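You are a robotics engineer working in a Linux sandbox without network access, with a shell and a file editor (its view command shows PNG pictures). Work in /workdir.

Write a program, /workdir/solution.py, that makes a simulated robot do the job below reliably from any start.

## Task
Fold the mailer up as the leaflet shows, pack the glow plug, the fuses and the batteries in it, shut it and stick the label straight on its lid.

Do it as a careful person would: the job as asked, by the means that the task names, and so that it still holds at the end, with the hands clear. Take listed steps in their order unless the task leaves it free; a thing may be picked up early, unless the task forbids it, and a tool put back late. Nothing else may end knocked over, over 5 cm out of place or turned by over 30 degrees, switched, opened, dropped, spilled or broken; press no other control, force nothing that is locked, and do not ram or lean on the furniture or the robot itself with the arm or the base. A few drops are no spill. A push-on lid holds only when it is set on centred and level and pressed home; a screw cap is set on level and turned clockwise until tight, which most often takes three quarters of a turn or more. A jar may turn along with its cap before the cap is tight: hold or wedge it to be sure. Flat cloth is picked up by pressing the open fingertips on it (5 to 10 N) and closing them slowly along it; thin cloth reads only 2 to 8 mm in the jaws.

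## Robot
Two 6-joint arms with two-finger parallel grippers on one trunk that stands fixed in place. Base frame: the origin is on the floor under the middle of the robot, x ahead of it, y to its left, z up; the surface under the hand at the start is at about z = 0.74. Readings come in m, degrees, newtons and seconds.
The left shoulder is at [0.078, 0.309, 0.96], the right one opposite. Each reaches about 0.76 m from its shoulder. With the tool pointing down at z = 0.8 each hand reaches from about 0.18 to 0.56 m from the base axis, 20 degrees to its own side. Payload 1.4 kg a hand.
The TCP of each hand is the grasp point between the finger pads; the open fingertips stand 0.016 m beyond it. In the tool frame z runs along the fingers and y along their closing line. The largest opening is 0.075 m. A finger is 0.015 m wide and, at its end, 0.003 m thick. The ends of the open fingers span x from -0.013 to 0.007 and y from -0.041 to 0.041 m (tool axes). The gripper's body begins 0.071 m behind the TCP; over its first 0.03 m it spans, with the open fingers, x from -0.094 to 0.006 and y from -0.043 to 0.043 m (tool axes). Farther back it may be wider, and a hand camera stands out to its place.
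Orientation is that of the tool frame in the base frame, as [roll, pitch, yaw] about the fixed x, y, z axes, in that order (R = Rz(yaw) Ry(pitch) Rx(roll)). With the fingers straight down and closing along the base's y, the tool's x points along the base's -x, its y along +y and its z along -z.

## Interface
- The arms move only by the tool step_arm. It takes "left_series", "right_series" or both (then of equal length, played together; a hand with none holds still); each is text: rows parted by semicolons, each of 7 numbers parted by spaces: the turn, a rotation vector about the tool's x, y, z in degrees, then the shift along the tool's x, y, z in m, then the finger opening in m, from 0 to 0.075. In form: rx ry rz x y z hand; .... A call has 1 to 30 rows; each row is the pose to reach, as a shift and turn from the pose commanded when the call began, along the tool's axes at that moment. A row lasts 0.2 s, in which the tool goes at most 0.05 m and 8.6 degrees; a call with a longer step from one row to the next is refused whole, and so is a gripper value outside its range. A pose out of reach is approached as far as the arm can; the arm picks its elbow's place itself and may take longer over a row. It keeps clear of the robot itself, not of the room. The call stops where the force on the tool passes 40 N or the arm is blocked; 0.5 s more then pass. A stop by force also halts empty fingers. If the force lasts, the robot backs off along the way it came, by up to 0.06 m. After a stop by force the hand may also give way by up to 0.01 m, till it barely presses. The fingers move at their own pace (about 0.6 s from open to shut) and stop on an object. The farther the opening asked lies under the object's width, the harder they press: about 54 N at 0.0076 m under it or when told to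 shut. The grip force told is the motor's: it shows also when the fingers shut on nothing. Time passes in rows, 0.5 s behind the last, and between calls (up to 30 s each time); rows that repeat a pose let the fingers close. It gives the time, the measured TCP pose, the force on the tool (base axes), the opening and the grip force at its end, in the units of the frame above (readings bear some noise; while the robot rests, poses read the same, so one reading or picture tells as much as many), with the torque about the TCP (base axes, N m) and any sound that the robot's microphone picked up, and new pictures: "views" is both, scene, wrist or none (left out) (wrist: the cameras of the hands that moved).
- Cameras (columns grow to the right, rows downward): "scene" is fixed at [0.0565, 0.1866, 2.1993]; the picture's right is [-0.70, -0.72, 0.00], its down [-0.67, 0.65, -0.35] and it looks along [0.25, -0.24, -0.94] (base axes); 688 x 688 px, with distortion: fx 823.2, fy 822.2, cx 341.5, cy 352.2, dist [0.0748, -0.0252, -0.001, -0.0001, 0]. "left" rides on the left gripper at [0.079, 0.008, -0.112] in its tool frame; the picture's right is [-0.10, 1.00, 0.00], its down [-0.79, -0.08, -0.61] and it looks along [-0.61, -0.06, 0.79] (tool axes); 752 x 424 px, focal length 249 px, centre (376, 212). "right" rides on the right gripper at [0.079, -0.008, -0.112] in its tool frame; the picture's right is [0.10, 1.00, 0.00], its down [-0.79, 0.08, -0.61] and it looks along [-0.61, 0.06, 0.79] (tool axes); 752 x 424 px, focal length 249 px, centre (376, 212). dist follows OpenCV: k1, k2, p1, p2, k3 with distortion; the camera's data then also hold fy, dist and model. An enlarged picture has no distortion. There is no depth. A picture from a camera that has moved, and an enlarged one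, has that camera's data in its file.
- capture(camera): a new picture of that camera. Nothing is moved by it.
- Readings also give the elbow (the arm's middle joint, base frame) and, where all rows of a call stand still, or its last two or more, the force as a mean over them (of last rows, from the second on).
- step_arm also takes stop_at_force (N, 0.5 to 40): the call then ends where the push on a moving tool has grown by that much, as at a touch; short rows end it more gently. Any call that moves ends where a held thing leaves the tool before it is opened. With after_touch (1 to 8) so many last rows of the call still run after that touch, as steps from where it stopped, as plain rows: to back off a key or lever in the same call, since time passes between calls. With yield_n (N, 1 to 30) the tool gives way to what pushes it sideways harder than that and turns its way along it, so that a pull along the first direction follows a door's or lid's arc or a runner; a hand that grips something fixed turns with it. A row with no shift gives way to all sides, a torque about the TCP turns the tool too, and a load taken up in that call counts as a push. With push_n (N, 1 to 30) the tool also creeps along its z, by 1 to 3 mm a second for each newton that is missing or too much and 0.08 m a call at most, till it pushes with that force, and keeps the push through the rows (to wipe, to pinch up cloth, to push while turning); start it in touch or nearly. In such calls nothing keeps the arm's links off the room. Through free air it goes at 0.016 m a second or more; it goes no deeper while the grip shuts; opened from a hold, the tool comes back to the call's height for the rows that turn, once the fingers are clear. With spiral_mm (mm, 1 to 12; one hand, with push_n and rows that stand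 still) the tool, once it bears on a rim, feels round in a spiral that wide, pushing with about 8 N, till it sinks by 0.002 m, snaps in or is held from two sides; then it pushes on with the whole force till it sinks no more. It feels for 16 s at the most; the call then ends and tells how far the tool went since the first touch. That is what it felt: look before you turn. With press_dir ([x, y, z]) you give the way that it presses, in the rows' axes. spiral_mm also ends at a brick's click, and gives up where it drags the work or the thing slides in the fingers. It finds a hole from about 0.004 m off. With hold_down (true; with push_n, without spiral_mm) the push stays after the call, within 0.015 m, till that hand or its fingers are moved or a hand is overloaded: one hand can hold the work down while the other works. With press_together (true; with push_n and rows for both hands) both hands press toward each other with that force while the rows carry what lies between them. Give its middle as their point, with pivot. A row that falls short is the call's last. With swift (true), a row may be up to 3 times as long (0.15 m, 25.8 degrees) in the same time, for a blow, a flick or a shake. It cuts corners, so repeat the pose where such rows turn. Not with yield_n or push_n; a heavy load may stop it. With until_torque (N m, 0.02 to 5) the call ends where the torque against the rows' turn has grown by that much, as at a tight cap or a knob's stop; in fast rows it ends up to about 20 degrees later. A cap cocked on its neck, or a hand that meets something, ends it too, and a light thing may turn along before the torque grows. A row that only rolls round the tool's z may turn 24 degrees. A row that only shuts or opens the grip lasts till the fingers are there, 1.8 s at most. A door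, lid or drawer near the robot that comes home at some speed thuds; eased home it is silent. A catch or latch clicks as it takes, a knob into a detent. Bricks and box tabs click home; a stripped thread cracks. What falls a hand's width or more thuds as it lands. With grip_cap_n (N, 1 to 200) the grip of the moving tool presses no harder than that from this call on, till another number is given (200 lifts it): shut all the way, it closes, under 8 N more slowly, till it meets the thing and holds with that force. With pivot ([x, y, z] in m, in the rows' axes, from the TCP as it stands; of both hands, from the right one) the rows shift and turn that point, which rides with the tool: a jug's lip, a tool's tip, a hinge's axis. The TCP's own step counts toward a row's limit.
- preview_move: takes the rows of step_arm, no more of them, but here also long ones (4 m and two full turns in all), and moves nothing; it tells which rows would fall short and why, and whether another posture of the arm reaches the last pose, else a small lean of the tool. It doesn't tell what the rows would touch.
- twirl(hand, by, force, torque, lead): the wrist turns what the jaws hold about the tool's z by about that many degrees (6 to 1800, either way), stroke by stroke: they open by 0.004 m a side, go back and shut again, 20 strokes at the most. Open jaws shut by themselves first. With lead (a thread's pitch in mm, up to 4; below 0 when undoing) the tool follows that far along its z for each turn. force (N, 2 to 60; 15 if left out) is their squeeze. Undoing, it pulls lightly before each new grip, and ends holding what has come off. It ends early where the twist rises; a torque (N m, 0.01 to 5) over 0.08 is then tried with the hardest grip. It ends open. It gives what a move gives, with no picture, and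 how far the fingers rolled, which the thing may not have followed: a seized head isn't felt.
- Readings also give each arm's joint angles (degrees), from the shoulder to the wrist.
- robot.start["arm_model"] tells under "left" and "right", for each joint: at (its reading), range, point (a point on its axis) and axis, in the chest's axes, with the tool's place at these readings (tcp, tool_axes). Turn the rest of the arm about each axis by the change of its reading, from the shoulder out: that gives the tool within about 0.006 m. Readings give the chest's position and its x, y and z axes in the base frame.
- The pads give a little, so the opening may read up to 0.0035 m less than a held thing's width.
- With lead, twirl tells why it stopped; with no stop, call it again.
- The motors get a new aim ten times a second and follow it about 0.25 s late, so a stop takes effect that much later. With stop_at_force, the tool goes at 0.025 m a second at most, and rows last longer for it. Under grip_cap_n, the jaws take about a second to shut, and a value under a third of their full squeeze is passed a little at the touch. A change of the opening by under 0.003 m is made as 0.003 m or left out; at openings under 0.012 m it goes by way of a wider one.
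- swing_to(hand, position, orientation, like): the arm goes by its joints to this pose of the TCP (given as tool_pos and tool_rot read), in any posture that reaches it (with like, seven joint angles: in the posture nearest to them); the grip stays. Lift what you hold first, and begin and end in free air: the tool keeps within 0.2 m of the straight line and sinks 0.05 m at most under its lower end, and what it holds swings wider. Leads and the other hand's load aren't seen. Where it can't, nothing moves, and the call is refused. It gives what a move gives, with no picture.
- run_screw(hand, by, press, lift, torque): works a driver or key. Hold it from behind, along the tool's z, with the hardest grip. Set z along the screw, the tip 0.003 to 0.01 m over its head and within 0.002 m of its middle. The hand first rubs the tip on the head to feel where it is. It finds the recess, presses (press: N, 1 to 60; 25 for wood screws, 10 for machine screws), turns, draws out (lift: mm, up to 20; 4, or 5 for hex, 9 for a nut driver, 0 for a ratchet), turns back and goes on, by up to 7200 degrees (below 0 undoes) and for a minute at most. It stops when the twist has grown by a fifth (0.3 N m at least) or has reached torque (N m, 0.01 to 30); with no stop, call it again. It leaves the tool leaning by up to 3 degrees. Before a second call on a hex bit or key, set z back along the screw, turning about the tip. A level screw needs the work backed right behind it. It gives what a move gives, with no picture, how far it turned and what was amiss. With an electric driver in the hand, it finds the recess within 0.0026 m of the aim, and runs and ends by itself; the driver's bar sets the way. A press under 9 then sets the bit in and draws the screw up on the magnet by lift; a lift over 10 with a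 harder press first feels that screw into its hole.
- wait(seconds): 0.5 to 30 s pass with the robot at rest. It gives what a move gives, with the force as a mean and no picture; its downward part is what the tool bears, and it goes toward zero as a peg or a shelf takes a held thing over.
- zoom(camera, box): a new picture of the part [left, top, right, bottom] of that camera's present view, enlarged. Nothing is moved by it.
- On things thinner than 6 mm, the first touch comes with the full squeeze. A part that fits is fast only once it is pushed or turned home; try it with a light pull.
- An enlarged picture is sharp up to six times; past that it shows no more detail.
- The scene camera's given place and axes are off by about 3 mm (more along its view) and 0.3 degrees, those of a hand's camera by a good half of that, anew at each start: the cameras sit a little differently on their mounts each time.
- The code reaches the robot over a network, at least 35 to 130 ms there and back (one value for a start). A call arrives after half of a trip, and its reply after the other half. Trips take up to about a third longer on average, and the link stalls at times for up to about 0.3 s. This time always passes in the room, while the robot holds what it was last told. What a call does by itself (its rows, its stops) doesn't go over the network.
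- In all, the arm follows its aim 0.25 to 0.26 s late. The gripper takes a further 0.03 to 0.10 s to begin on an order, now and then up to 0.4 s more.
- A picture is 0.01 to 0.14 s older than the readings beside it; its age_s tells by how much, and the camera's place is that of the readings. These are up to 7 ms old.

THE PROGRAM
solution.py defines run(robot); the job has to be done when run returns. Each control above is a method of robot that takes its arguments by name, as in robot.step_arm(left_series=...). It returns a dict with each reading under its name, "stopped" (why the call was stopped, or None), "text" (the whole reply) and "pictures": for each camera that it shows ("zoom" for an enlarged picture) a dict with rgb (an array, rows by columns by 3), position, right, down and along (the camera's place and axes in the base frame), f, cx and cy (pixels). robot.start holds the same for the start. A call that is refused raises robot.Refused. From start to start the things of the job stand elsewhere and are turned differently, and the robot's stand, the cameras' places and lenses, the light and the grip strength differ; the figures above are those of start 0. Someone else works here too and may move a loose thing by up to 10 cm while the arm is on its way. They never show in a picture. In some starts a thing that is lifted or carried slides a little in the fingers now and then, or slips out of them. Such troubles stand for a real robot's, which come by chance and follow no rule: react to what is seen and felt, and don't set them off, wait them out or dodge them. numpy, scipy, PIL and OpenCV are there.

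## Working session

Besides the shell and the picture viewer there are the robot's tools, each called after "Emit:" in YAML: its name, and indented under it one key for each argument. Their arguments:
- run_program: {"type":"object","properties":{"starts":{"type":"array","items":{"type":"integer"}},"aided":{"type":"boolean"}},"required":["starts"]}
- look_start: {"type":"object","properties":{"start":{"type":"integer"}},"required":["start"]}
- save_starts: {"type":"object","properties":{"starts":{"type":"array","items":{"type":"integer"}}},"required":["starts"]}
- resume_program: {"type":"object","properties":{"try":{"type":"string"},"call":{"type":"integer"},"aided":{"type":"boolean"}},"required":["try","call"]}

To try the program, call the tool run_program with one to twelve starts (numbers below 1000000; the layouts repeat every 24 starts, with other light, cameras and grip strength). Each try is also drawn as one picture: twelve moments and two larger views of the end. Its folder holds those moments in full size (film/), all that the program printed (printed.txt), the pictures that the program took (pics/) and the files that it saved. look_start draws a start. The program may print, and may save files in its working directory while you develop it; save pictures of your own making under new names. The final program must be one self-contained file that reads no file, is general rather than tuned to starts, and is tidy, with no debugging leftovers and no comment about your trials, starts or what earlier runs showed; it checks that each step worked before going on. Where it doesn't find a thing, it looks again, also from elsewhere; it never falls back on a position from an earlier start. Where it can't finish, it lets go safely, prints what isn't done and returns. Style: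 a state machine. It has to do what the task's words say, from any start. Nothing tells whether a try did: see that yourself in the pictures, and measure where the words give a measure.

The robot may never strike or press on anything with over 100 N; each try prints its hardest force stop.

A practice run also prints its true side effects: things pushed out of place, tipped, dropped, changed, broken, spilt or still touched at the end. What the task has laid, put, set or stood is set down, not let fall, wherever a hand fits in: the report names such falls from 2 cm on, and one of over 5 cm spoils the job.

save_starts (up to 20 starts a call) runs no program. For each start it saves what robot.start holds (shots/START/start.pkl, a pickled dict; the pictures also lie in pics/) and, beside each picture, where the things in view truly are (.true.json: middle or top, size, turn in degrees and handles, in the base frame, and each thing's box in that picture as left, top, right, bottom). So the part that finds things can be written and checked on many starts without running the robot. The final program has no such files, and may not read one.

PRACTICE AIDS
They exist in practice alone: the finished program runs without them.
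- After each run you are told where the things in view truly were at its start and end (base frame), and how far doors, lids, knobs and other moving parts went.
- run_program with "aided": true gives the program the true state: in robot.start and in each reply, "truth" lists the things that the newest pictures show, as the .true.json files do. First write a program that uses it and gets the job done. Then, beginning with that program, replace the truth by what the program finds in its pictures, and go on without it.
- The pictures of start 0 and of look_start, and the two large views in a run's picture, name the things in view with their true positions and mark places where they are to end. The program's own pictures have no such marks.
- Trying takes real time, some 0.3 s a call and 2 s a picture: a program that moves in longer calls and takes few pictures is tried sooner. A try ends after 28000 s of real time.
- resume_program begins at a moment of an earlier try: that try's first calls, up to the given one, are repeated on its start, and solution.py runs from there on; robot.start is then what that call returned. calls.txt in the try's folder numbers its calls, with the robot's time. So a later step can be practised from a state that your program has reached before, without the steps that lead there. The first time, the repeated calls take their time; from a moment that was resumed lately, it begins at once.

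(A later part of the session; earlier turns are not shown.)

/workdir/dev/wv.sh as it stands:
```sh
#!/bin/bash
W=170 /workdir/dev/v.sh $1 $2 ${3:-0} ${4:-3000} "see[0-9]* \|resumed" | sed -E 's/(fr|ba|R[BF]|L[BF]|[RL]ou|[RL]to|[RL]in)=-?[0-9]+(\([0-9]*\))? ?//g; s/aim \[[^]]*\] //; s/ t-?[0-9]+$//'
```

```bash
cd /workdir; cat src/40_skills.py
```

```text
# ---------------------------------------------------------------- skills

HOLD = 22           # the force with which a hand holds the mailer down
DRAG = 10           # that with which a fingertip bears on what it drags
CLAMPED = 81        # at this angle of the front and the back wall, their ears still clear a side that is not yet raised
FLAP_STOP = 116     # at this angle the flap meets the folded wings


def shelf_distance(X):
    """How near points come to the shelf that the robot's arms stand on."""
    return np.max([X[:, 0] - 155, abs(X[:, 1]) - 425, X[:, 2] - 170], 0).min()


def apart(X, Y):
    return cKDTree(X).query(Y)[0].min()


def longest(tracks):
    """Of hands, each with a track, the first with the longest one."""
    arm, track = max(tracks, key=lambda entry: len(entry[1]))
    if len(track) < 2:
        raise Trouble('the mailer is out of reach')
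    return arm, track


class Worker:
    """The movements that the job is made of. Poses are given in the mailer's frame."""

    def __init__(self, robot):
        self.rig = Rig(robot)
        self.left, self.right = self.rig.arms['left'], self.rig.arms['right']
        self.hand = {1: self.right, -1: self.left}
        self.mailer = Tracker(self.rig)
        self.angles = self.mailer.angles
        self.cartons, self.label = goods(), Label()
        self.things = self.cartons + [self.label]
        self.tabs = Counter()               # by a side's sign: how many of its two tabs have clicked home
        self.front_enough = 70              # the angle that the front wall has to keep
        self.wings_enough = 86              # from this angle on, a wing is expected to slip inside its wall
        self.near, self.far = 348, 625      # from where to where ahead of the robot the table is known to be free

    def at(self, T):
        return self.mailer.M @ T

    def way(self, v):
        return self.mailer.M[:3, :3] @ v

    def where(self, arm):
        return inv(self.mailer.M) @ arm.true_pose()

    @staticmethod
    def up(arm, height):
        """The path on which a hand eases off and rises to a height."""
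        path = Path(arm).by(NO_FORCE, rows=1 + int(np.linalg.norm(arm.force) > 8))
        rise = height - path.pose[2, 3]
        return path.by(UP * rise, within=np.inf) if rise > 3 else path

    def room(self, X, but=None):
        """How near points come to the robot's own shelf or the things on the table."""
        things = [thing.distance(X).min() for thing in self.things if thing.T is not None and thing is not but]
        return min([shelf_distance(X)] + things)

    def clearance(self, arm, poses, shape=None, but=None):
        """How near a hand in these poses comes to the mailer or to anything else."""
        X = np.vstack([arm.body(T, shape) for T in poses])
        return min(self.room(X, but), card_distance(self.angles, apply(inv(self.mailer.M), X)))

    def other(self, arm):
        return self.left if arm is self.right else self.right

    def nearest_first(self):
        return (self.left, self.right) if self.mailer.M[1, 3] > 0 else (self.right, self.left)

    def route(self, arm, T, height=80, alone=True):
        """A path that rises to a height and goes on to a pose of the base frame, by a detour where it must."""
        other = self.other(arm).body(self.other(arm).true_pose())

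        def room(poses):
            hands = [apart(arm.body(step), other) - 14 for step in poses if alone]
            return min([self.clearance(arm, poses)] + hands)

        start = self.up(arm, height).pose
        enough = min(22, room([start, T]) - 3)
        detours = [(0, 0, 0), (0, 0, 70), (-70, 0, 30), (-110, 0, 90), (-40, 0, 150), (0, 90 * arm.side, 20), self.way([0, -110, 0])]
        hub = pose([330, 260 * arm.side, 150], blend(start, T, 0.5)[:3, :3])
        ways = [(start, shifted(start, a), *via, shifted(T, b), T) for a in detours for b in detours for via in ([], [hub])]
        paths = []
        for way in sorted(ways, key=lambda way: sum(gap(*leg)[0] for leg in zip(way, way[1:]))):
            path = self.up(arm, height).grip(0)
            first = len(path.rows) - 1
            if all(max(gap(start, step)) <= 1 or arm.posture(step) is not None for step in way):
                for step in way:
                    if max(gap(path.pose, step)) > 1.5:
                        path.swing(step)
                paths.append((room([arm.forward(row[0]) for row in path.rows[first:]]), path))
                if paths[-1][0] >= enough:
                    break
        LOG(*['   !route', arm.name, max(p[0] for p in paths), enough, start[:3, 3], T[:3, 3], who()]) if paths and max(p[0] for p in paths) < enough else 0
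        if not paths:
            raise OutOfReach(arm)
        return max(paths, key=lambda entry: entry[0])[1]

    def go(self, *goals, height=80, **options):
        """Takes hands to poses of the base frame. One waits for the other as long as it takes to keep them apart."""
        paths = [self.route(arm, T, height, len(goals) == 1) for arm, T in goals]
        if len(paths) == 2:
            tracks = [[path.arm.body(path.arm.forward(row[0])) for row in path.rows] for path in paths]

            def merit(delay):
                n = max(map(len, tracks)) + abs(delay)
                rows = [np.clip(np.arange(n) - max(0, way * delay), 0, len(track) - 1) for track, way in zip(tracks, (1, -1))]
                return min(45, *[apart(tracks[0][i], tracks[1][j]) for i, j in zip(*rows)]) - abs(delay) / 10

            delay = max((0, 4, -4, 9, -9, len(tracks[1]), -len(tracks[0])), key=merit)
            paths[delay < 0].rows[:0] = paths[delay < 0].rows[:1] * abs(delay)
        self.rig.play(*paths, **options)
        self.rig.rest()
        for arm, T in goals:
            if arm.slack or gap(arm.true_pose(), T)[0] > 12:
                LOG('RESYNC', arm.name, arm.slack, (arm.true_pose() - T)[:3, 3])
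                self.rig.swing_to(arm, arm.aim - arm.offset)

    def park(self, *arms, beyond=()):
        """Takes hands out to their own sides, beyond the mailer and these poses, from where their cameras overlook it."""
        y = np.clip([T[1, 3] for T in (self.mailer.M, *beyond)], -130, 160)
        self.go(*[(arm, pose([300, arm.side * (305 + max(arm.side * y)), 190], attitude(165 * arm.side, (150 * arm.side, 12)))) for arm in arms])

    def look(self):
        """Checks the mailer's place and creases with the hands' cameras."""
        if not self.mailer.observe(*map(self.rig.picture, HANDS)):
            raise Trouble('the mailer is not to be seen')

    def review(self, *creases):
        """Looks at the whole mailer from both sides, with an open mind about these creases."""
        self.park(self.left, self.right)
        self.mailer.expect({name: self.angles[name] for name in creases}, UNSURE)
        self.look()

    def approach(self, height, *goals, **options):
        """Takes hands to this height above their places and looks; again if the mailer has been moved."""
        for _ in range(3):
            before = self.mailer.M
            self.go(*[(arm, self.at(raised(T, height))) for arm, T in goals], height=max(height, 80), **options)
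            self.look()
            if max(gap(before, self.mailer.M)) < 15:
                return
        raise Trouble('the mailer does not lie still')

    def hold(self, arm, T, force, against=NO_FORCE):
        """A hand comes down on the card and presses."""
        T = self.at(T)
        against = self.way(against)
        path = Path(arm).grip(0).to(shifted(T, UP * 12), rows=3).dwell().to(T, -UP * 2, rows=2).dwell()
        self.rig.play(path.to(T, (against - UP * force) / 2, rows=2))
        if abs(arm.true_pose()[2, 3] - T[2, 3]) > 14:
            raise Trouble('the %s hand did not come down on the card' % arm.name)
        excess = np.clip(arm.felt[2] - force / 2, -4, 10)
        self.rig.play(Path(arm).to(T, against - UP * (force - excess), rows=2))
        REP('hold', arm)

    def pinch(self, arm, T, depth=45, force=30):
        """Takes a panel between the fingers."""
        self.rig.play(Path(arm).grip(30).to(self.at(shifted(T, -T[:3, 2] * depth)), rows=2).to(self.at(T), step=15))
        self.rig.settle(arm, self.at(T), 2.5)
        self.rig.play(Path(arm).grip(0).dwell(3), grip_cap_n=force)
        REP('pinched', arm)
        if arm.width < 1:
            raise Trouble('the fingers missed the card')

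    def unpinch(self, arm):
        path = Path(arm).to(arm.true_pose(), rows=2).grip(30).dwell(3)
        self.rig.play(path.by(-path.pose[:3, 2] * 60), grip_cap_n=200)

    def clamp(self, arm, sign):
        """Takes hold of the front and the back wall by the ears at one side, and draws them nearly upright."""
        bias = 1
        for _ in range(6):
            walls = np.array([self.angles[name] for name in WALLS])
            reach = next((r for r in range(35, 45) if on_ears(self.angles, sign, r)[1] < OPEN), 45)
            path = Path(arm)
            for t in np.r_[0, 0, np.linspace(0, 1, 9)]:
                T, opening = on_ears({**self.angles, **dict(zip(WALLS, walls + t * (CLAMPED + 2 - walls)))}, sign, reach)
                above = not path.rows
                path.grip(opening).to(self.at(shifted(T, [0, bias, 10 * above])), -UP * min(18, 2 * len(path.rows)), rows=1 + 2 * above)
            self.rig.play(path.dwell())
            self.mailer.expect(dict.fromkeys(WALLS, CLAMPED), UNSURE)
            self.look()
            REP('clamped r%d est %.1f %.1f' % (reach, self.angles['front'], self.angles['back']), arm)
            front, back = (self.angles[name] for name in WALLS)
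            if reach < 39 and abs(front - back) < 7 and abs(front + back - 2 * CLAMPED) < 14:
                return
            bias += np.clip(0.25 * (front - back), -2.5, 2.5) * (reach < 39)
            self.rig.play(self.up(arm, 80))
            self.mailer.expect({name: min(self.angles[name], 76) for name in WALLS}, 6)
            self.look()
        raise Trouble('the front and the back wall do not come upright')

    def set_walls(self, move, goal):
        """The holding hand takes the front and the back wall from where they were last seen to this angle."""
        holder, wanted = self.hand[-move.sign], dict.fromkeys(WALLS, goal)
        if move.holding == 'pinch':
            self.rig.play(Path(holder).by(NO_FORCE, force=self.way([0, goal - 90, -16]), rows=2))
            return
        now, then = (ear_spots(angles, -move.sign) for angles in (self.angles, {**self.angles, **wanted}))
        spans = [(back - front)[1:] for front, back in (now, then)]
        R = turn(np.array([np.clip(bearing(spans[1]) - bearing(spans[0]), -6, 6), 0, 0]))
        T = self.at(pose(then.mean(0) - R @ now.mean(0), R) @ inv(self.mailer.M) @ holder.forward(holder.aim))
        change = np.linalg.norm(spans[1]) - np.linalg.norm(spans[0])
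        LOG('   set_walls roll %.1f change %.1f' % (bearing(spans[1]) - bearing(spans[0]), change))
        opening = max(holder.opening + change * (abs(change) > 1.5), 13)
        self.rig.play(Path(holder).grip(opening).to(T, holder.force, rows=3).dwell())
        self.mailer.expect(wanted, 5)

    def withdraw(self, height, *arms):
        self.rig.play(*[self.up(arm, height) for arm in arms])
        self.look()

    def touch(self, move):
        """One hand holds the mailer, and the other comes against the card where the bend begins."""
        arm, holder, bend = self.hand[move.sign], self.hand[-move.sign], move.bend
        touch, aside = bend.pose(bend.start), bend.aside(bend.start)
        above, beside = move.above, move.beside
        if move.holding == 'pinch':
            self.park(arm)
            self.approach(90, (holder, move.held))
            self.pinch(holder, move.held)
            self.rig.play(Path(holder).to(holder.true_pose(), -UP * 16, rows=2))
            self.approach(80, (arm, above))
        elif move.holding == 'clamp':
            self.approach(90, (holder, move.held), (arm, above))
            self.clamp(holder, -move.sign)
        else:
            self.approach(80, (holder, move.held), (arm, above))
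            self.hold(holder, move.held, np.clip(4.5 * bend.push, 19, HOLD), aside * min(6, 2 + bend.inward))
        self.mailer.expect({name: self.angles[name] for name in bend.outcome(bend.start)}, 5)
        self.mailer.expect({bend.crease: bend.start}, UNSURE)
        height = touch[2, 3] - standing(touch[:3, :3], 0, 0, 0, bend.opening(bend.start))[2, 3]
        down = -UP * np.interp(height, [0, 3], [3.5 if isinstance(bend, Lift) else 1, 0])
        path = Path(arm).grip(bend.opening(bend.start)).to(self.at(above)).to(self.at(blend(above, beside, 0.75))).to(self.at(beside), down, rows=2)
        self.rig.play(path.to(self.at(touch), down - self.way(aside) * bend.inward, rows=3).dwell())
        error = self.where(arm)[:3, 3] - touch[:3, 3]
        LOG('touch', bend.crease, error, 'F', self.mailer.M[:3, :3].T @ arm.felt)
        if isinstance(bend, Lift):
            bend.shift = np.clip(error, -6, 6)
        elif np.linalg.norm(error) > 15:
            raise Trouble('the fingers did not get behind the ' + bend.panel)

    def follow(self, arm, bend, start, goal):
        path = Path(arm)
        for angle in np.linspace(start, goal, int((goal - start) / 11) + 2)[1:]:
            path.grip(bend.opening(angle)).to(self.at(bend.pose(angle)), self.way(bend.force(angle)), 10 if isinstance(bend, Lift) else 30)
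        return path

    def stroke(self, arm, bend, goal):
        """Bends a crease towards the goal, harder while the fingers lag behind, and tells the angle reached."""
        angles = np.arange(bend.start, goal + 30)
        places = np.array([bend.pose(angle)[:3, 3] for angle in angles])
        marks = [bend.start] + [mark for mark in bend.marks if bend.start + 20 < mark < goal - 12] + [goal] * 4
        for start, mark in zip(marks, marks[1:]):
            self.rig.play(self.follow(arm, bend, start, mark))
            here = self.where(arm)[:3, 3]
            misses = np.linalg.norm(places - here, axis=1)
            reached = angles[misses.argmin()]
            REP('   stroke %.0f/%.0f off %.0f push %.1f out %.1f' % (reached, mark, misses.min(), bend.push, bend.outward), arm)
            if misses.min() > 32 or reached > goal - 2 - bend.inward / 2:
                break
            along, across = bend.directions(reached)
            bend.push += np.clip(0.2 * (bend.pose(mark)[:3, 3] - here) @ across, -1, 2)
            if reached > 50:
                bend.outward += np.clip(0.2 * (places[misses.argmin()] - here) @ along, -1, 2.5)
        return reached

    def release(self, arm, bend, angle):
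        """The fingers go back with the card until it stays, and get clear of it."""
        path, rest = Path(arm), bend.left_at(angle)
        for step in np.linspace(angle, rest, int((angle - rest) / 15) + 2)[1:]:
            path.to(self.at(shifted(bend.pose(step), bend.aside(step) * 12 * isinstance(bend, Lift))))
< truncated lines 280-332 >
... self.rig.play(self.follow(arm, roll, roll.start, 90))
        self.set_walls(move, 88)
        self.rig.play(self.follow(arm, roll, 90, 155))
        if any(self.curl(move, goal) for goal in (88, 86.5, 89)):
            self.rig.play(self.follow(arm, roll, 220, move.goal).dwell())
            REP('rolled', arm)
            self.set_walls(move, 90.5)
            self.mailer.expect({roll.crease: 57, roll.top: 50, roll.panel: 62}, UNSURE)
            self.lock(arm, move.sign)
        else:
            self.mailer.expect({roll.crease: min(50, self.angles[roll.crease]), roll.top: 45, roll.panel: 15}, UNSURE)
        self.rig.play(self.up(arm, 80 if self.tabs[move.sign] else 125))
        REP('up', arm)
        self.let_off(move)

    def curl(self, move, goal):
        """Turns the inner wall down between the front and the back wall, set to this angle. Tells whether it has passed.

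        If these lean in, it lands on them; if they lean out, their ears stand in its way.
        """
        arm, roll = self.hand[move.sign], move.bend
        for _ in range(2):
            self.mailer.expect({name: roll.angles(155)[name] for name in (roll.crease, roll.top, roll.panel)}, 10)
            self.mailer.expect({SIDES[move.sign] + ear: 90 for ear in (' front ear', ' back ear')}, 5)
            self.look()
            REP('at155 est %.1f %.1f' % (self.angles['front'], self.angles['back']), arm, self.hand[-move.sign])
            if self.angles[roll.crease] < 70:
                return False
            if max(abs(self.angles[name] - goal) for name in WALLS) < 2:
                break
            self.set_walls(move, goal)
        self.rig.play(self.follow(arm, roll, 155, 220).dwell(2))
        REP('curled', arm)
        if self.where(arm)[2, 3] < roll.pose(220)[2, 3] + 13:
            return True
        self.rig.play(Path(arm).grip(roll.opening(155)).to(self.at(roll.pose(155)), rows=4))
        return False

    def lock(self, arm, sign):
        """Fingers astride a rolled side work at it until its tabs click home, and open."""
        place = np.minimum(arm.true_pose()[:3, 3], [np.inf, np.inf, 20])
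        for pinch in (8, 6, 10, 5, 8):
            self.squeeze(arm, sign, place)
            if 4 < arm.width < 11:
                self.mailer.expect(double_wall(sign), 0)
                if self.tabs[sign] + self.rig.clicks < 2:
                    self.draw_down(arm, pinch)
            if arm.width < 4 or self.rig.clicks:
                break
            path = Path(arm).to(arm.true_pose()).grip(arm.width + 6).dwell()
            self.rig.play(path.by(UP * (20 - path.pose[2, 3]), step=5).dwell() if path.pose[2, 3] > 27 else path)
        self.count_tabs(sign)
        self.rig.play(Path(arm).to(arm.true_pose(), rows=2).grip(arm.width + 22).dwell(2), grip_cap_n=200)

    def count_tabs(self, sign):
        """Puts the clicks down to a side's tabs. Two of them lock it, and two locked sides the walls between them."""
        self.tabs[sign] += self.rig.clicks
        self.rig.clicks = 0
        if self.tabs[sign]:
            self.mailer.know(double_wall(sign), 3 * (self.tabs[sign] < 2))
        if min(self.tabs[1], self.tabs[-1]) >= 2:
            self.mailer.know(dict.fromkeys(WALLS, 90), 0)

    def squeeze(self, arm, sign, place):
        """Shuts a double wall. The hand rocks outward meanwhile, which lifts the tabs over the base."""
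        inward, outward, upright = (pose(place, self.way(leaning(31, lean, sign))) for lean in (-7, 4, 0))
        self.rig.play(Path(arm).to(inward, step=10).grip(0).dwell(2).to(outward, rows=3).dwell().to(upright).dwell(), grip_cap_n=25)
        REP('squeezed', arm)

    def draw_down(self, arm, pinch):
        """Grips a shut double wall so lightly that the fingers slide down it, and take the inner wall along."""
        self.rig.play(Path(arm).to(arm.true_pose()).grip(arm.width + 4).dwell())
        self.rig.play(Path(arm).grip(0).dwell(4), grip_cap_n=pinch)
        REP('regripped %d' % pinch, arm)
        self.rig.play(Path(arm).by(-UP * 2, force=-UP * 21, rows=5).dwell())
        REP('slid', arm)

    def seat(self, arm, sign, y):
        """Presses a double wall down by its top, which drives its tabs home."""
        T = standing(leaning(28, 0, sign), sign * 88.5, y, WALL + 1)
        self.approach(85, (arm, T))
        self.hold(arm, T, 18)
        self.rig.play(Path(arm).dwell(3))
        self.count_tabs(sign)
        self.withdraw(85, arm)

    def relock(self, arm, sign):
        """Takes a double wall between the fingers again, and works at its tabs."""
        T = pose([sign * 88, 0, 20], leaning(31, 0, sign))
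        self.approach(85, (arm, T))
        self.rig.play(Path(arm).grip(36).dwell(3).to(self.at(T), step=15))
        self.lock(arm, sign)
        self.withdraw(90, arm)

    def crease_flap(self, arm, holder, sign):
        """Takes the flap between the fingers and turns it over as far as the wrist allows."""
        def grasp(lid, flap):
            return self.at(on_flap({**self.angles, 'lid': lid, 'flap': flap}, sign))

        def through(*stages):
            path = Path(arm)
            for lid, flap in between(stages):
                path.to(grasp(lid, flap))
            return path

        T = on_flap(self.angles, sign)
        self.approach(80, (arm, shifted(T, -T[:3, 2] * 55)), (holder, on_wall(-sign)))
        self.hold(holder, on_wall(-sign), 20)
        start = self.angles['lid'], self.angles['flap']
        self.pinch(arm, on_flap(self.angles, sign), 52)
        far = next((flap for flap in range(104, 60, -2) if arm.solve(grasp(-14, flap + 4), arm.aim)[1] < 1), 60)
        self.rig.play(through(start, (-14, far)).dwell(2))
        REP('turned %d' % far, arm)
        self.rig.wait(2)
        self.rig.play(through((-14, far), (0, KEPT * far)))
        self.unpinch(arm)
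        self.mailer.expect({'flap': KEPT * far, 'lid': 0}, UNSURE)
        self.withdraw(90, holder)

    def astride(self, arm, sign, panel, *stages):
        """The path through stages of lid angle, flap angle, the hand's lean, its opening, and its push along the lid and down."""
        path = Path(arm)
        for lid, flap, lean, opening, along, down in between(stages):
            T = on_corner({**self.angles, 'lid': lid, 'flap': flap}, sign, lean, opening, panel)
            path.grip(opening).to(self.at(T), self.way([0, sin(lid), -cos(lid)]) * along - UP * down)
        return path

    def tuck(self, arm, holder, sign):
        """Pinches the corner of lid and flap, and brings it down so that the flap goes in behind the front wall."""
        def over(height):
            return shifted(on_corner(self.angles, sign, 11 + height / 3, 50, 'flap'), UP * height)

        held = on_wall(-sign, 44)
        self.approach(85, (arm, over(30)), (holder, held))
        self.hold(holder, held, HOLD + 4)
        lid, flap = self.angles['lid'], self.angles['flap']
        self.rig.play(Path(arm).grip(50).to(self.at(over(15)), rows=3))
        self.rig.settle(arm, self.at(over(15)), 2)
        self.rig.play(Path(arm).to(self.at(over(0)), -UP, rows=2))
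        REP('landed', arm)
        low = 76, FLAP_STOP, 42, 39, 3.5, 3
        lids = np.maximum([5, 8, 14, 24, 45], lid - np.array([4, 7, 8, 6, 0]))
        leans = np.interp(lids, [5, 14, 24, 45, 76], [10, 3, 0, 15, 42])
        stages = zip(lids, (flap + 15, 95, FLAP_STOP, FLAP_STOP, FLAP_STOP), leans, (50, 50, 44, 39, 39), (5, 6, 7, 7, 5), (0, 0, 0, 0, 1))
        self.rig.play(self.astride(arm, sign, 'flap', (lid, flap, 11, 50, 1, 0), *stages, low), grip_cap_n=15)
        REP('over', arm)
        if gap(arm.true_pose(), arm.forward(arm.aim))[0] > 25:
            self.wings_enough = max(self.wings_enough, min(self.angles[side + ' wing'] for side in SIDES.values()) + 3)
            raise Trouble('a wing does not go in')
        self.rig.play(self.up(holder, 110))
        self.rig.play(self.astride(arm, sign, 'lid', low, (77, 105, 18, 42, 0, 3), (80, 95, 15, 58, 0, 4), (91, 90, 15, 58, 0, 14)).dwell(3), grip_cap_n=200)
        self.rig.play(self.up(arm, 140))
        self.mailer.expect({'lid': 88, 'flap': 90}, UNSURE)
        self.review()

    def passable(self, arm, poses):
        """These poses, up to the first in which a hand cannot work on the mailer."""
        def fits(T):
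            home, X = arm.points[0] - T[:3, 3], arm.body(T, UPPER_POINTS)
            return (abs(wrap(bearing(T[:3, 0]) - bearing(home))) < 120 and np.linalg.norm(home[:2]) < 575
                    and X[:, 2].min() > 15 and shelf_distance(X) > 30 and self.room(arm.body(T)) > 12
                    and all(arm.posture(step) is not None for step in (T, raised(T, 90))))

        return list(takewhile(fits, poses))

    def trail(self, arm, spot, course):
        """The poses in which a fingertip can follow a spot of the mailer along a course, as far as it can."""
        places, best = [apply(M, spot) for M in course], []
        places = list(takewhile(lambda place: place[0] > self.near and np.linalg.norm((place - arm.points[0])[:2]) < 590, places))
        if len(places) < 2:
            return best
        home = bearing(arm.points[0] - places[0])
        for lean, camera in product((22, 36, 10, 50), (0, 50 * arm.side, -50 * arm.side, 95 * arm.side, -95 * arm.side)):
            poses = [standing(attitude(home + camera, (home, lean)), *place) for place in places]
            if len(best) < len(poses) and self.passable(arm, [poses[len(best)]]) and self.clearance(arm, poses[:1], UPPER_POINTS) > 12:
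                best = max(best, self.passable(arm, poses), key=len)
        return best

    def land(self, *tracks):
        """Sets shut fingers down, with care, at the starts of their tracks, and presses."""
        self.rig.play(*[Path(arm).grip(0).to(shifted(track[0], UP * 12), rows=3) for arm, track in tracks])
        for arm, track in tracks:
            self.rig.settle(arm, shifted(track[0], UP * 12), 2)
        self.rig.play(*[Path(arm).to(track[0], -UP * 2, rows=2).to(track[0], -UP * DRAG, rows=3).dwell() for arm, track in tracks])
        LOG('landed', *[((arm.true_pose() - track[0])[:3, 3], arm.felt) for arm, track in tracks])

    def haul(self, *tracks, down=0.0):
        """Hands follow their tracks in step, pressing down with this force, and make up for their lag in the end."""
        paths = [Path(arm) for arm, _ in tracks]
        for path, (_, track) in zip(paths, tracks):
            for A, B in zip(track, track[1:]):
                step = (B - A)[:3, 3]
                path.to(B, down * (0.5 * step / max(np.linalg.norm(step), 8) - UP), 45, rows=2)
        self.rig.play(*[path.dwell() for path in paths])
        for _ in range(2):
            lags = [(arm, (track[-1] - arm.true_pose())[:3, 3] * [1, 1, 0]) for arm, track in tracks]
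            REP('hauling lag %s' % [round(np.linalg.norm(lag)) for _, lag in lags], *[arm for arm, _ in lags])
            if not 5 < max(np.linalg.norm(lag) for _, lag in lags) < 40:
                break
            self.rig.play(*[Path(arm).by(lag, force=arm.force, rows=2).dwell() for arm, lag in lags])

    def lift_off(self, *arms):
        """Hands that have slid something relax where they are, and rise."""
        self.rig.play(*[Path(arm).to(arm.true_pose(), rows=3).by(UP * 80) for arm in arms])

    def reach_for(self, *tracks):
        """Takes hands above the starts of their tracks. Tells whether the mailer still lies where it did, and the tracks as they now lie."""
        before = self.mailer.M
        self.approach(90, *[(arm, inv(before) @ track[0]) for arm, track in tracks])
        if max(gap(before, self.mailer.M)) > 20:
            return []
        return [(arm, [self.at(inv(before) @ T) for T in track]) for arm, track in tracks]

    def steer(self, course):
        """Takes the mailer by its front wall along a course of poses, as far as one grip reaches."""
        tracks = [(arm, self.passable(arm, [M @ on_front(self.angles, camera, 18, 15) for M in course]))
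                  for camera in (0, 180) for arm in self.nearest_first()]
        arm, track = longest(tracks)
        G = inv(course[0]) @ track[0]
        self.park(self.other(arm), beyond=track)
        if self.reach_for((arm, track)):
            self.pinch(arm, G, force=20)
            held, start = shifted(G, (self.where(arm) - G)[:3, 3] * [1, 1, 0]), arm.true_pose()
            self.haul((arm, [M @ held for M in course[:len(track)]]))
            self.mailer.follow(held[:3, 3], arm.true_pose()[:3, 3], turn_of((arm.true_pose() @ inv(start))[:3, :3])[2])
            self.unpinch(arm)
            self.look()

    def slide(self, course):
        """Slides the mailer along a straight course with a fingertip, as far as it reaches."""
        spots = sorted(flat_spots(self.angles), key=lambda spot: np.linalg.norm(spot - MIDDLE[:3, 3]))[:6]
        arm, track = longest((arm, self.trail(arm, spot, course)) for spot in spots for arm in self.nearest_first())
        self.park(self.other(arm), beyond=track)
        self.drag_mailer((arm, track))

    def swivel(self, course):
        """Turns the mailer along a course with a fingertip of each hand, as far as they reach."""
        def clear(ends):
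            lines = [np.linspace(arm.points[0], T[:3, 3], 12)[:, :2] for arm, T in zip(arms, ends)]
            return apart(*lines) > 170 and apart(*[arm.body(T) for arm, T in zip(arms, ends)]) > 60

        def leverage(steps):
            return (len(steps) - 1) * gap(*steps[0])[0] if steps else 0

        arms, best = (self.left, self.right), []
        pairs = product(*[[self.trail(arm, spot, course[:9]) for spot in flat_spots(self.angles)] for arm in arms])
        for steps in sorted((list(zip(*pair)) for pair in pairs), key=leverage, reverse=True):
            if leverage(steps) > leverage(best):
                best = max(best, list(takewhile(clear, steps)), key=leverage)
        if not best:
            raise Trouble('the mailer is out of reach')
        self.drag_mailer(*zip(arms, zip(*best)))

    def drag_mailer(self, *tracks):
        """Fingertips drag the mailer along their tracks. It slips a little under them."""
        LOG('tracks', *[(arm.name, (inv(self.mailer.M) @ track[0])[:2, 3], track[0][:2, 3], track[-1][:2, 3], len(track), round(bearing(track[0][:3, 0])), round(np.degrees(np.arccos(-track[0][2, 2])))) for arm, track in tracks])
        if tracks := self.reach_for(*tracks):
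            self.land(*tracks)
            before = np.array([arm.true_pose()[:3, 3] for arm, _ in tracks])
            self.haul(*tracks, down=DRAG)
            after = before + 0.8 * ([arm.true_pose()[:3, 3] for arm, _ in tracks] - before)
            twist = wrap(bearing(after[-1] - after[0]) - bearing(before[-1] - before[0]))
            self.mailer.follow(apply(inv(self.mailer.M), before.mean(0)), after.mean(0), twist)
            LOG('hauled', self.mailer.x[24:27], true_place())
            self.lift_off(*[arm for arm, _ in tracks])
            self.look()
```

```bash
cd /workdir; cat src/38_moves.py; ls runs | tail -5; W=170 dev/wv.sh 124 121 | head -60
```

```text
# ---------------------------------------------------------------- where fingers meet the card

CARD = 2 * HALF
WALL = 61       # the height of a double wall
LID = 60.5      # the height of the shut lid
ELASTIC = 16    # a crease bent by less than this springs back all the way
WALLS = ('front', 'back')
SIDES = {1: 'right', -1: 'left'}
KEPT = 0.55     # the share of a deep bend that stays
MIDDLE = pose([0, 40, 0])       # the flat mailer turns in the least room about this point
LIFTED = 10     # from this angle on, fingers get under a panel's edge
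UPRIGHT = 64    # an ear that stays at this angle is folded


def on_edge(panel, angles, x, R, overlap):
    """Shut fingers that bear on a panel's free edge from outside and reach past it by the overlap."""
    F, away = panel_frames(angles)[panel], AWAY[panel]
    edge = away * (OUTLINE[panel] @ away[:2]).max() + abs(np.cross(away, UP)) * x
    along, normal = F[:3, :3] @ away, F[:3, 2]
    inward = -R[:, 1] * np.sign(R[:, 1] @ away)
    face = unit(np.cross(np.cross(away, UP), inward))
    face = unit(face * -np.sign(face @ R[:, 2]) + 0.17 * inward)
    tip = apply(F, edge - UP * HALF) - overlap * (face if face @ normal > 0 else along)
    return pose(tip - 3 * inward, R)


def on_face(panel, angles, spot, R):
    """Shut fingers that bear on a panel's outer face, with their tips behind a spot on it."""
    F = panel_frames(angles)[panel]
    points = SHUT_FINGERS @ R.T @ F[:3, :3] + [*spot, 0]
    depth = points[outside(OUTLINE[panel], points) < 0, 2].max() + HALF
    return pose(apply(F, [*spot, -depth]), R)


class Bend:
    """The way of a hand that bends a crease.

    place(angles) gives the hand's pose. panel is the one that it pushes: across, and inward to its crease.
    give tells how far other creases yield meanwhile.
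    """

    def __init__(self, angles, crease, panel, place, push, inward=0.0, give=None):
        self.rest, self.crease, self.panel, self.place = dict(angles), crease, panel, place
        self.push, self.inward, self.give = push, inward, give or {}
        self.start = angles[crease]
        self.shift, self.outward, self.easing = np.zeros(3), 0.0, (45, 75)
        self.marks = (60, 100, 125)     # the angles at which the hand checks that it keeps its way

    def load(self, angle):
        return np.clip((angle - self.start) / ELASTIC, 0, 1)

    def angles(self, angle):
        given = {name: self.rest[name] + give * self.load(angle) for name, give in self.give.items()}
        return {**self.rest, **given, self.crease: angle}

    def pose(self, angle):
        return shifted(self.place(self.angles(angle)), self.shift)

    def opening(self, angle):
        return 0

    def directions(self, angle):
        """Along the pushed panel, away from its crease, and across it."""
        F = panel_frames(self.angles(angle))[self.panel]
        return F[:3, :3] @ AWAY[self.panel], F[:3, 2]

    def aside(self, angle):
        """The level direction in which the fingers come off the card."""
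        along, across = self.directions(angle)
        upright_crease = self.panel.endswith(('ear', 'wing'))
        return heading(bearing(-across)) if upright_crease else AWAY[self.panel]

    def force(self, angle):
        along, across = self.directions(angle)
        return across * self.push * self.load(angle) + along * (self.outward - np.interp(angle, self.easing, [self.inward, 0]))

    def left_at(self, angle):
        """The angle that the crease keeps after it was bent to this one."""
        return max(self.start, KEPT * angle - np.interp(angle, [20, 130], [8, 0]))

    def outcome(self, angle):
        """The angles that all creases concerned keep."""
        given = {name: self.rest[name] + max(0, give - ELASTIC) for name, give in self.give.items()}
        return {**given, self.crease: self.left_at(angle)}


def room_under(panel, angles, R):
    """How far fingers can reach past a panel's edge before they meet the table."""
    return max(0, on_edge(panel, angles, 0, R, 0)[2, 3] - standing(R, 0, 0)[2, 3])


def edge_bend(angles, crease, panel, x, R, overlap, push, inward, give=None):
    """A bend by a free edge, with as much of the overlap as there is room for."""
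    overlap = min(overlap, room_under(panel, angles, R) / -R[2, 2])
    return Bend(angles, crease, panel, lambda bent: on_edge(panel, bent, x, R, overlap), push, inward, give)


class Prise(Bend):
    """Lifts a flat panel with one hand: one finger bears on the card behind the crease, and the other grips the edge."""

    def __init__(self, angles, panel, x, camera):
        super().__init__(angles, panel, panel, None, 0)
        away = AWAY[panel]
        edge = away * (OUTLINE[panel] @ away[:2]).max() + [x, 0, HALF]
        self.first, self.width = pose(edge + away * (5 - OPEN / 2), attitude(camera, (bearing(away), 2.2))), OPEN

    def pose(self, angle):
        away = AWAY[self.panel]
        pivot = self.first[:3, 3] - away * (self.width / 2 + 1.5) + UP * HALF
        R = turn(np.cross(away, UP) * (angle - self.start) / 1.1)
        return pose(pivot - R @ pivot, R) @ self.first

    def opening(self, angle):
        return OPEN


class Lift(Bend):
    """Lifts a flat side: the pad of an open finger bears on its edge from outside, and rises."""

    def __init__(self, angles, side):
        super().__init__(angles, side + ' outer', side + ' inner', None, 2.5, 9.5, {side + ' top': 30, side + ' inner': 16})
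        self.easing, self.sign = (2, 25), AWAY[self.panel][0]

    def pose(self, angle):
        T = on_edge(self.panel, self.angles(angle), 0, leaning(off_the_lid(self.rest), 7, self.sign), 0)
        return shifted(T, self.shift - T[:3, 1] * np.sign(T[0, 1]) * self.sign * (3 + self.opening(angle) / 2))

    def opening(self, angle):
        return 44


def leaning(forward, outward, sign):
    """With the lid away from the robot: a hand that leans back from the lid, and out to the side of that sign."""
    return attitude(-90, (-90, forward), (90 - 90 * sign, outward))


def off_the_lid(angles):
    """How far a hand over a side has to lean back to keep clear of the lid."""
    return np.interp(angles['back'], [58, 90], [0, 27])


def ear_bend(angles, ear):
    sign = AWAY[ear][0]

    def place(bent):
        angle = bent[ear]
        if 'front' in ear:
            R = leaning(np.interp(angle, [0, 150], [5, 25]), np.interp(angle, [0, 150], [20, 10]), sign)
            return on_face(ear, bent, (sign * 122, -84), R)
        R = leaning(np.interp(angle, [15, 85, 150], [0, 38, 45]), np.interp(angle, [70, 150], [45, 12]), sign)
        return on_face(ear, bent, (sign * 119, 80), R)

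    return Bend(angles, ear, ear, place, 1.8, 0.8)


def wing_bend(angles, wing):
    """The fingers lie across the wing's edge at first, and press with their tips in the end. The lid gives way to both."""
    sign, stages = AWAY[wing][0], [0, 30, 60, 90, 125, 155]

    def place(bent):
        angle = bent[wing]
        bent['lid'] += np.interp(angle, [80, 110, 150], [4, 0, -13]) * min(1, (angle - angles[wing]) / ELASTIC)
        R = leaning(np.interp(angle, stages, [6, 30, 46, 46, 46, 48]), np.interp(angle, stages, [50, 44, 28, 28, 45, 50]), sign)
        return on_face(wing, bent, (sign * np.interp(angle, [60, 110], [109, 118]), 173), R)

    bend = Bend(angles, wing, wing, place, 1.4, 0.8)
    bend.marks = (45, 75, 100, 125)
    return bend


def on_base(sign):
    return standing(leaning(32, 12, sign), sign * 35, -2, CARD)


def over_wall(sign):
    """Fingertips on the base, from a hand that reaches over a double wall."""
    return standing(leaning(27, 15, sign), sign * 28, -6, CARD)


def on_wall(sign, lean=35):
    return standing(leaning(28, lean, sign), sign * 89, -12, WALL)


def on_front(angles, camera, x, lean):
    """Fingers astride the front wall."""
    R = attitude(camera, (camera, lean), (-90, np.clip(90 - angles['front'], 0, 24)))
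    return pose(apply(panel_frames(angles)['front'], [x * cos(camera), -88, 0]), R)


def on_corner(angles, sign, lean, opening, panel):
    """Fingers astride the flap's crease, with the front one on the flap or the back one on the lid."""
    R = attitude(90 - 90 * sign, (90 - 90 * sign, 27), (-90, lean))
    way = 1 if panel == 'flap' else -1
    spot = apply(panel_frames(angles)[panel], (sign * -18, 227.3 + 30 * way, -HALF))
    return pose(spot + R[:, 1] * np.sign(R[1, 1]) * way * opening / 2 - R[:, 2] * 3, R)


def on_flap(angles, sign):
    """Fingers that take the flap by its faces."""
    R = attitude(90 - 90 * sign, (90 - 90 * sign, 20), (-90, angles['back'] + angles['lid'] + angles['flap'] - 90))
    return pose(apply(panel_frames(angles)['flap'], (sign * 25, 236, 0)), R)


def between(stages, step=12):
    """Rows of numbers that lead from each stage to the next, without the first."""
    stages = np.array(stages, float)
    return [a + t * (b - a) for a, b in zip(stages, stages[1:])
            for t in np.linspace(0, 1, int(abs(b - a).max() / step) + 2)[1:]]


def ear_spots(angles, sign, reach=35):
    """Spots on the slanting top edges of the front and the back ear at one side, this far from their creases."""
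    frames, side = panel_frames(angles), SIDES[sign]
    x, y = sign * (90 + reach), np.interp(reach, [28, 52.5], [111, 97])
    return np.array([apply(frames[side + ' front ear'], (x, -y, 0)), apply(frames[side + ' back ear'], (x, y, 0))])


def on_ears(angles, sign, reach=35):
    """Open fingers that lie across these spots: their pose and opening."""
    front, back = ear_spots(angles, sign, reach)
    R = attitude(90 + 90 * sign, (90 - 90 * sign, 50))
    return pose((front + back) / 2 + R @ [14, 0, 8], R), back[1] - front[1] - 9


def double_wall(sign):
    """The angles of a side that is rolled in."""
    return {SIDES[sign] + part: angle for part, angle in ((' outer', 90), (' top', 88), (' inner', 92), (' front ear', 90), (' back ear', 90))}


class Roll(Bend):
    """Raises a side wall and rolls its inner wall down: first with one finger, then between the two.

    Its angle is the outer wall's up to 90, and goes on with the turn of the inner wall.
    """

    def __init__(self, angles, side):
        super().__init__(angles, side + ' outer', side + ' inner', None, 1.7, 1.0)
        self.top, self.sign = side + ' top', AWAY[self.panel][0]
        turned = angles[self.top] + angles[self.panel]
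        self.begun = 105 + turned if turned > 65 else 0      # the angle to which an earlier roll has left it

    def angles(self, angle):
        turned = max(self.rest[self.top] + self.rest[self.panel] + 15 * self.load(angle), angle - 90)
        top = min(turned * 0.72, 105)
        return {**self.rest, self.crease: min(angle, 90), self.top: top, self.panel: turned - top}

    def grasp(self, angle):
        """The hand's pose and opening."""
        if angle < self.begun:
            T, opening = self.grasp(self.begun)
            frames = [panel_frames(self.angles(stage))[self.crease] for stage in (angle, self.begun)]
            return frames[0] @ inv(frames[1]) @ T, opening
        lean = np.interp(angle, [90, 180, 240], [30, 13, -7])
        R = leaning(31, lean, self.sign)
        outward = R[:, 1] * np.sign(R[0, 1]) * self.sign
        upper = on_edge(self.panel, self.angles(angle), 0, R, np.interp(angle, [220, 250], [36, 10]))
        upper = shifted(upper, -outward * np.interp(angle, [150, 225], [0, 3]))
        wall = 93.2 + HALF + np.interp(angle, [135, 190, 245], [30, 16, 4])
        opening = 72 if angle < 135 else np.clip((wall - self.sign * upper[0, 3]) / cos(lean), 14, 72)
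        return shifted(upper, outward * opening / 2), opening

    def pose(self, angle):
        return self.grasp(angle)[0]

    def opening(self, angle):
        return self.grasp(angle)[1]

    def force(self, angle):
        along, across = self.directions(angle)
        wall = -AWAY[self.panel] * np.interp(angle, [200, 270], [0, 2])
        push = np.interp(angle, [60, 120, 160, 220, 240], [self.push, 3, 5.5, 5.5, 1]) * self.load(angle)
        return across * push + along * np.interp(angle, [45, 90, 220, 240], [-1, 0, 0, 2]) + wall

    def outcome(self, angle):
        return double_wall(self.sign)


def has_handle(angles):
    """Whether the mailer can be taken by its front wall."""
    return angles['front'] > 45 > angles['lid']


def flat_spots(angles):
    """Where fingertips can bear on the mailer to drag it."""
    if angles['lid'] > 45:
        return [(0, 0, LID)]
    spots = [('base', 0, 0), ('lid', 0, 168), ('flap', 0, 248), ('back', 0, 85)]
    for sign, side in SIDES.items():
        spots += [(panel, sign * x, y) for panel, x, y in (
            ('base', 60, 0), (side + ' inner', 188, 0), (side + ' outer', 122, 0), ('front', 45, -84),
            (side + ' front ear', 112, -84), (side + ' back ear', 112, 84), (side + ' wing', 100, 180))]
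    frames = panel_frames(angles)
    return [(x, y, CARD) for panel, x, y in spots if apply(frames[panel], (x, y, 0))[2] < 9]


# ---------------------------------------------------------------- the order of the folds

class Move:
    """A bend up to a goal, by the right hand (sign 1) or the left one (-1), and where the other hand holds the mailer.

    keys are poses that the hands pass, each with its hand's sign.
    """

    def __init__(self, sign, bend, goal, held=None, holding='press'):
        self.sign, self.bend, self.goal, self.held, self.holding = sign, bend, goal, held, holding
        self.name = 'bending the %s to %d degrees' % (bend.crease, goal)
        poses = [bend.pose(angle) for angle in np.linspace(bend.start, goal, 4)]
        self.beside = shifted(poses[0], bend.aside(bend.start) * (9 if isinstance(bend, Lift) else 12))
        self.above = shifted(self.beside, -poses[0][:3, 2] * 55)
        self.keys = [(sign, T) for T in poses + [shifted(self.beside, bend.aside(bend.start) * bend.opening(bend.start) / 2), raised(self.above, 85)]]
        self.keys += [] if held is None else [(-sign, held), (-sign, raised(held, 85))]


def raised(T, height):
    return shifted(T, UP * max(0, height - T[2, 3]))


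def wall_move(angles, side, enough):
    """The next move that stands the back wall up, and the front wall to this angle, with the lid to the left (side 1) or the right (-1)."""
    x, camera = -35 * side, 90 + 90 * side
    if any(angles[name] > 40 for name in PANELS if name.endswith('ear')):
        return None
    if angles['back'] < 30 and angles['flap'] < LIFTED:
        return Move(-side, Prise(angles, 'flap', x, camera), 42)
    if angles['front'] < LIFTED:
        return Move(-side, Prise(angles, 'front', x, camera), 42)
    if angles['back'] < 60 and angles['front'] < 45:
        bend = edge_bend(angles, 'back', 'flap', 1.5 * x, attitude(camera, (90, 35)), 22, 1.3, 0.7, {'lid': 12, 'flap': 4})
        return Move(-side, bend, 131, standing(attitude(camera, (-90, 50)), 0, -35, CARD))
    if angles['front'] < enough:
        lean, y = (35, 35) if angles['back'] < 30 else (10, 13)
        bend = edge_bend(angles, 'front', 'front', x, attitude(camera, (-90, 45)), 16, 5.5, 2)
        bend.marks = (60, 85, 97, 108, 118, 128)
        return Move(side, bend, 139, standing(attitude(camera, (90, lean)), x, y, CARD))
    return None


def rolled(angles, sign):
    """Whether a side is a double wall. Only then does its outer wall stay upright."""
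    outer, top, inner = (angles[SIDES[sign] + part] for part in (' outer', ' top', ' inner'))
    return outer > 80 and top + inner > 90


def holding_down(angles, sign):
    return over_wall(sign) if rolled(angles, sign) else on_base(sign)


def ear_move(angles):
    """The next move that folds an ear in, with the lid away from the robot."""
    for sign, side in SIDES.items():
        for ear in (side + ' back ear', side + ' front ear'):
            if angles[ear] < UPRIGHT and angles[side + ' outer'] < 25:
                return Move(sign, ear_bend(angles, ear), 150, holding_down(angles, -sign))
    return None


def side_move(angles):
    """The next move that lifts both sides off the table, raises one and rolls it into a double wall."""
    rooms = {sign: room_under(side + ' inner', angles, leaning(0, 0, sign)) for sign, side in SIDES.items() if not rolled(angles, sign)}
    for sign in sorted(rooms, key=lambda sign: rooms[sign] >= 4):
        side, room, held = SIDES[sign], rooms[sign], holding_down(angles, -sign)
        outer, top, inner = (side + part for part in (' outer', ' top', ' inner'))
        if room < 4:
            return Move(sign, Lift(angles, side), 17, held)
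        if room < 68 and angles[outer] < 45:
            R = leaning(off_the_lid(angles), 25, sign)
            return Move(sign, edge_bend(angles, outer, inner, 0, R, min(room - 2, 14), 1.7, 2, {top: 12, inner: 16}), 70, held)
        if rolled(angles, -sign):
            return Move(sign, Roll(angles, side), 250, on_front(angles, 90 + 90 * sign, 40, 42), 'pinch')
        return Move(sign, Roll(angles, side), 250, on_ears(angles, -sign)[0], 'clamp')
    return None


def wing_move(angles, enough):
    """The next move that folds a wing of the lid to this angle, while the other hand pinches the front wall."""
    for sign, side in SIDES.items():
        if angles[side + ' wing'] < enough:
            return Move(sign, wing_bend(angles, side + ' wing'), 168, on_front(angles, 90 + 90 * sign, 40, 25), 'pinch')
    return None


def rehearse(angles, next_move):
    """All moves that follow from these angles, and the angles in the end."""
    moves = []
    while move := next_move(angles):
        moves.append(move)
        angles = {**angles, **move.bend.outcome(move.goal)}
    return moves, angles
120_start122
121_start122
122_start122
123_start122
124_start121
1325 hold l [-122 -63 3] F [0 1 9] | fl=54 Rwi=98 Lwi=100 @431,1,-90
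1328 landed r [-16 58 195] F [2 -5 -1] w 50 | fl=56 Rwi=98 Lwi=100 @431,1,-90
1328 !card -1 row 8 r:flap 18
1333 STOPPED stopped in row 12 (right hand): the held thing left the tool; the commanded pose is now the measured one
1335 over r [-13 -26 75] F [0 -1 5] w 37 | li=72 fl=102 Rwi=98 Lwi=100 @448,-1,-91
1347 RESYNC left 0 [14 1 11]
1350 RESYNC right 1 [-1 -0 1]
1352 -- shut_lid | li=93 fl=90(88) @431,-4,-89 @434,-3,-88 t0 c925
1352 label plan (np.float64(23.845802554177922), (0, 20, 45))
1375 ('astride', [0, -18, -2], 53, ([406, -225, 815], -120, 0))
1378 ('taken', [1, -25, 3], 14.200000000000001, ([406, -225, 820], -120, 7))
1380 ('shut', [1, -22, 7], 0, ([409, -226, 825], -121, 0))
1384 peeled 0 ('peeled', [-2, -70, 103], 0, ([361, -193, 897], -120, 50))
1385 -- peel_label | @431,-4,-89 @434,-3,-88 t0 c946
1407 laid r [0 -22 66] F [1 0 2] | li=92 fl=88 Rwi=98 Lwi=100 @433,-4,-88
1412 hold l [-7 33 63] F [-0 0 5] | li=92 fl=88 Rwi=98 Lwi=100 @433,-4,-88
1415 -- lay_label | fl=109(88) @427,-4,-89 @432,-4,-88 t0 c969
1427 hold r [71 -4 63] F [1 -1 16] | li=92 fl=88 Rwi=98 Lwi=100 @432,-4,-88
1430 hold l [3 34 63] F [0 0 6] | li=92 Rwi=98 Lwi=100 @432,-4,-88
1433 wiped l [2 -45 60] F [1 1 5] | li=92 fl=88 Rwi=98 Lwi=100 @432,-4,-88
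1437 on lid left ([-5 , 3, 59], np.float64(-1.1131297422658697))
1437 -- smooth_label | fl=109(88) @423,-5,-88 @433,-4,-88 t0 c986
1443 -- finish > done | @424,-4,-88 @433,-4,-88 t0 c991
```

```bash
cd /workdir; grep -h "hold [lr] " runs/11[0-9]_start*/printed.txt runs/12*_start*/printed.txt 2>/dev/null | wc -l; ls runs/124_start121; head -12 runs/124_start121/printed.txt | cut -c1-260; for f in runs/11[0-9]_start*/ runs/12*_start*/; do ls $f | grep -q log.txt && awk -v f=$f '/-- fold_wings/{s=1} s&&/ hold [lr] /{print f, $0} /-- shut_lid/{exit}' $f/log.txt | cut -c1-130; done | tail -40
```

```text
0
calls.txt
film
film.png
fit
log.txt
obs
pics
printed.txt
solution.py
state_121_13525_take_stock925.pkl
state_121_13855_take_stock946.pkl
state_121_14153_take_stock969.pkl
state_121_14375_take_stock986.pkl
state_121_14434_done991.pkl
runs/110_start109/ 1383.1 hold l [-89.5 -16.3  64.2] aim [-89. -12.  65.] F [-4.7 -2.  21.2] | fr=90 fl=28 Rwi=96 LF=90 LB=90 Lou=
runs/110_start110/ 1102.4 hold l [-90.9 -16.   63.8] aim [-89. -12.  65.] F [-4.8 -2.8 18.8] | fr=90 fl=29 Rwi=91 LF=91 LB=90 Lou=
runs/110_start111/ 1395.3 hold l [-87.7 -17.8  63.5] aim [-89. -12.  65.] F [-2.9 -1.6 19.7] | fr=90 fl=12 Rwi=97 LF=90 LB=90 Lou=
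runs/110_start112/ 1037.7 hold l [-88.  -16.2  64.7] aim [-89. -12.  65.] F [-3.5 -2.9 19.4] | fr=90 fl=17 Rwi=99 LF=90 LB=90 Lou=
runs/110_start113/ 1000.2 hold l [-84.2 -16.7  59.7] aim [-89. -12.  65.] F [-1.  -0.8 19.4] | fr=90 ba=89 fl=14 LF=90 LB=90 Lou=9
runs/110_start115/ 1246.6 hold l [-85.  -17.5  60.6] aim [-89. -12.  65.] F [-0.3  0.3 18. ] | fr=90 ba=89 fl=16 LF=90 LB=90 Lou=9
runs/110_start117/ 1029.5 hold l [-90.9 -15.   65. ] aim [-89. -12.  65.] F [-5.8 -4.6 20.6] | fr=90 fl=14 Rwi=95 LF=91 LB=90 Lou=
runs/110_start118/ 1169.4 hold l [-88.4 -15.1  65.4] aim [-89. -12.  65.] F [-4.2 -2.5 19.1] | fr=90 fl=30 Rwi=96 LF=90 LB=90 Lou=
runs/112_start119/ 1154.9 hold l [-89.4 -16.4  63.5] aim [-89. -12.  65.] F [-4.2 -3.6 20.5] | fr=90 fl=26 Rwi=99 LF=90 LB=90 Lou=
runs/112_start120/ 1163.6 hold l [-88.2 -17.   63.6] aim [-89. -12.  65.] F [-3.4 -2.  19.3] | fr=90 fl=24 Rwi=97 LF=90 LB=90 Lou=
runs/112_start121/ 1292.5 hold l [-85.8 -16.4  64.4] aim [-89. -12.  65.] F [-3.2 -1.7 19.1] | fr=90 fl=15 Rwi=98 LF=90 LB=90 Lou=
runs/112_start123/ 1213.6 hold l [-88.8 -16.7  63.4] aim [-89. -12.  65.] F [-2.  -2.5 19.6] | fr=90 fl=29 Rwi=94 LF=90 LB=90 Lou=
runs/112_start124/ 1093.6 hold l [-90.  -18.2  62.9] aim [-89. -12.  65.] F [-4.5 -1.4 20.8] | fr=90 fl=28 Rwi=100 LF=90 LB=90 Lou
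runs/112_start125/ 1092.1 hold l [-88.8 -15.   64.7] aim [-89. -12.  65.] F [-6.3 -4.1 21.3] | fr=91 fl=22 Rwi=99 LF=91 LB=90 Lou=
runs/112_start127/ 1352.8 hold l [-88.6 -16.8  63.4] aim [-89. -12.  65.] F [-2.9 -2.  20. ] | fr=90 fl=18 Rwi=100 LF=90 LB=90 Lou
runs/112_start128/ 1142.6 hold l [-89.6 -17.1  64.7] aim [-89. -12.  65.] F [-4.8 -2.6 22.4] | fr=89 fl=27 Rwi=96 LF=90 LB=90 Lou=
```

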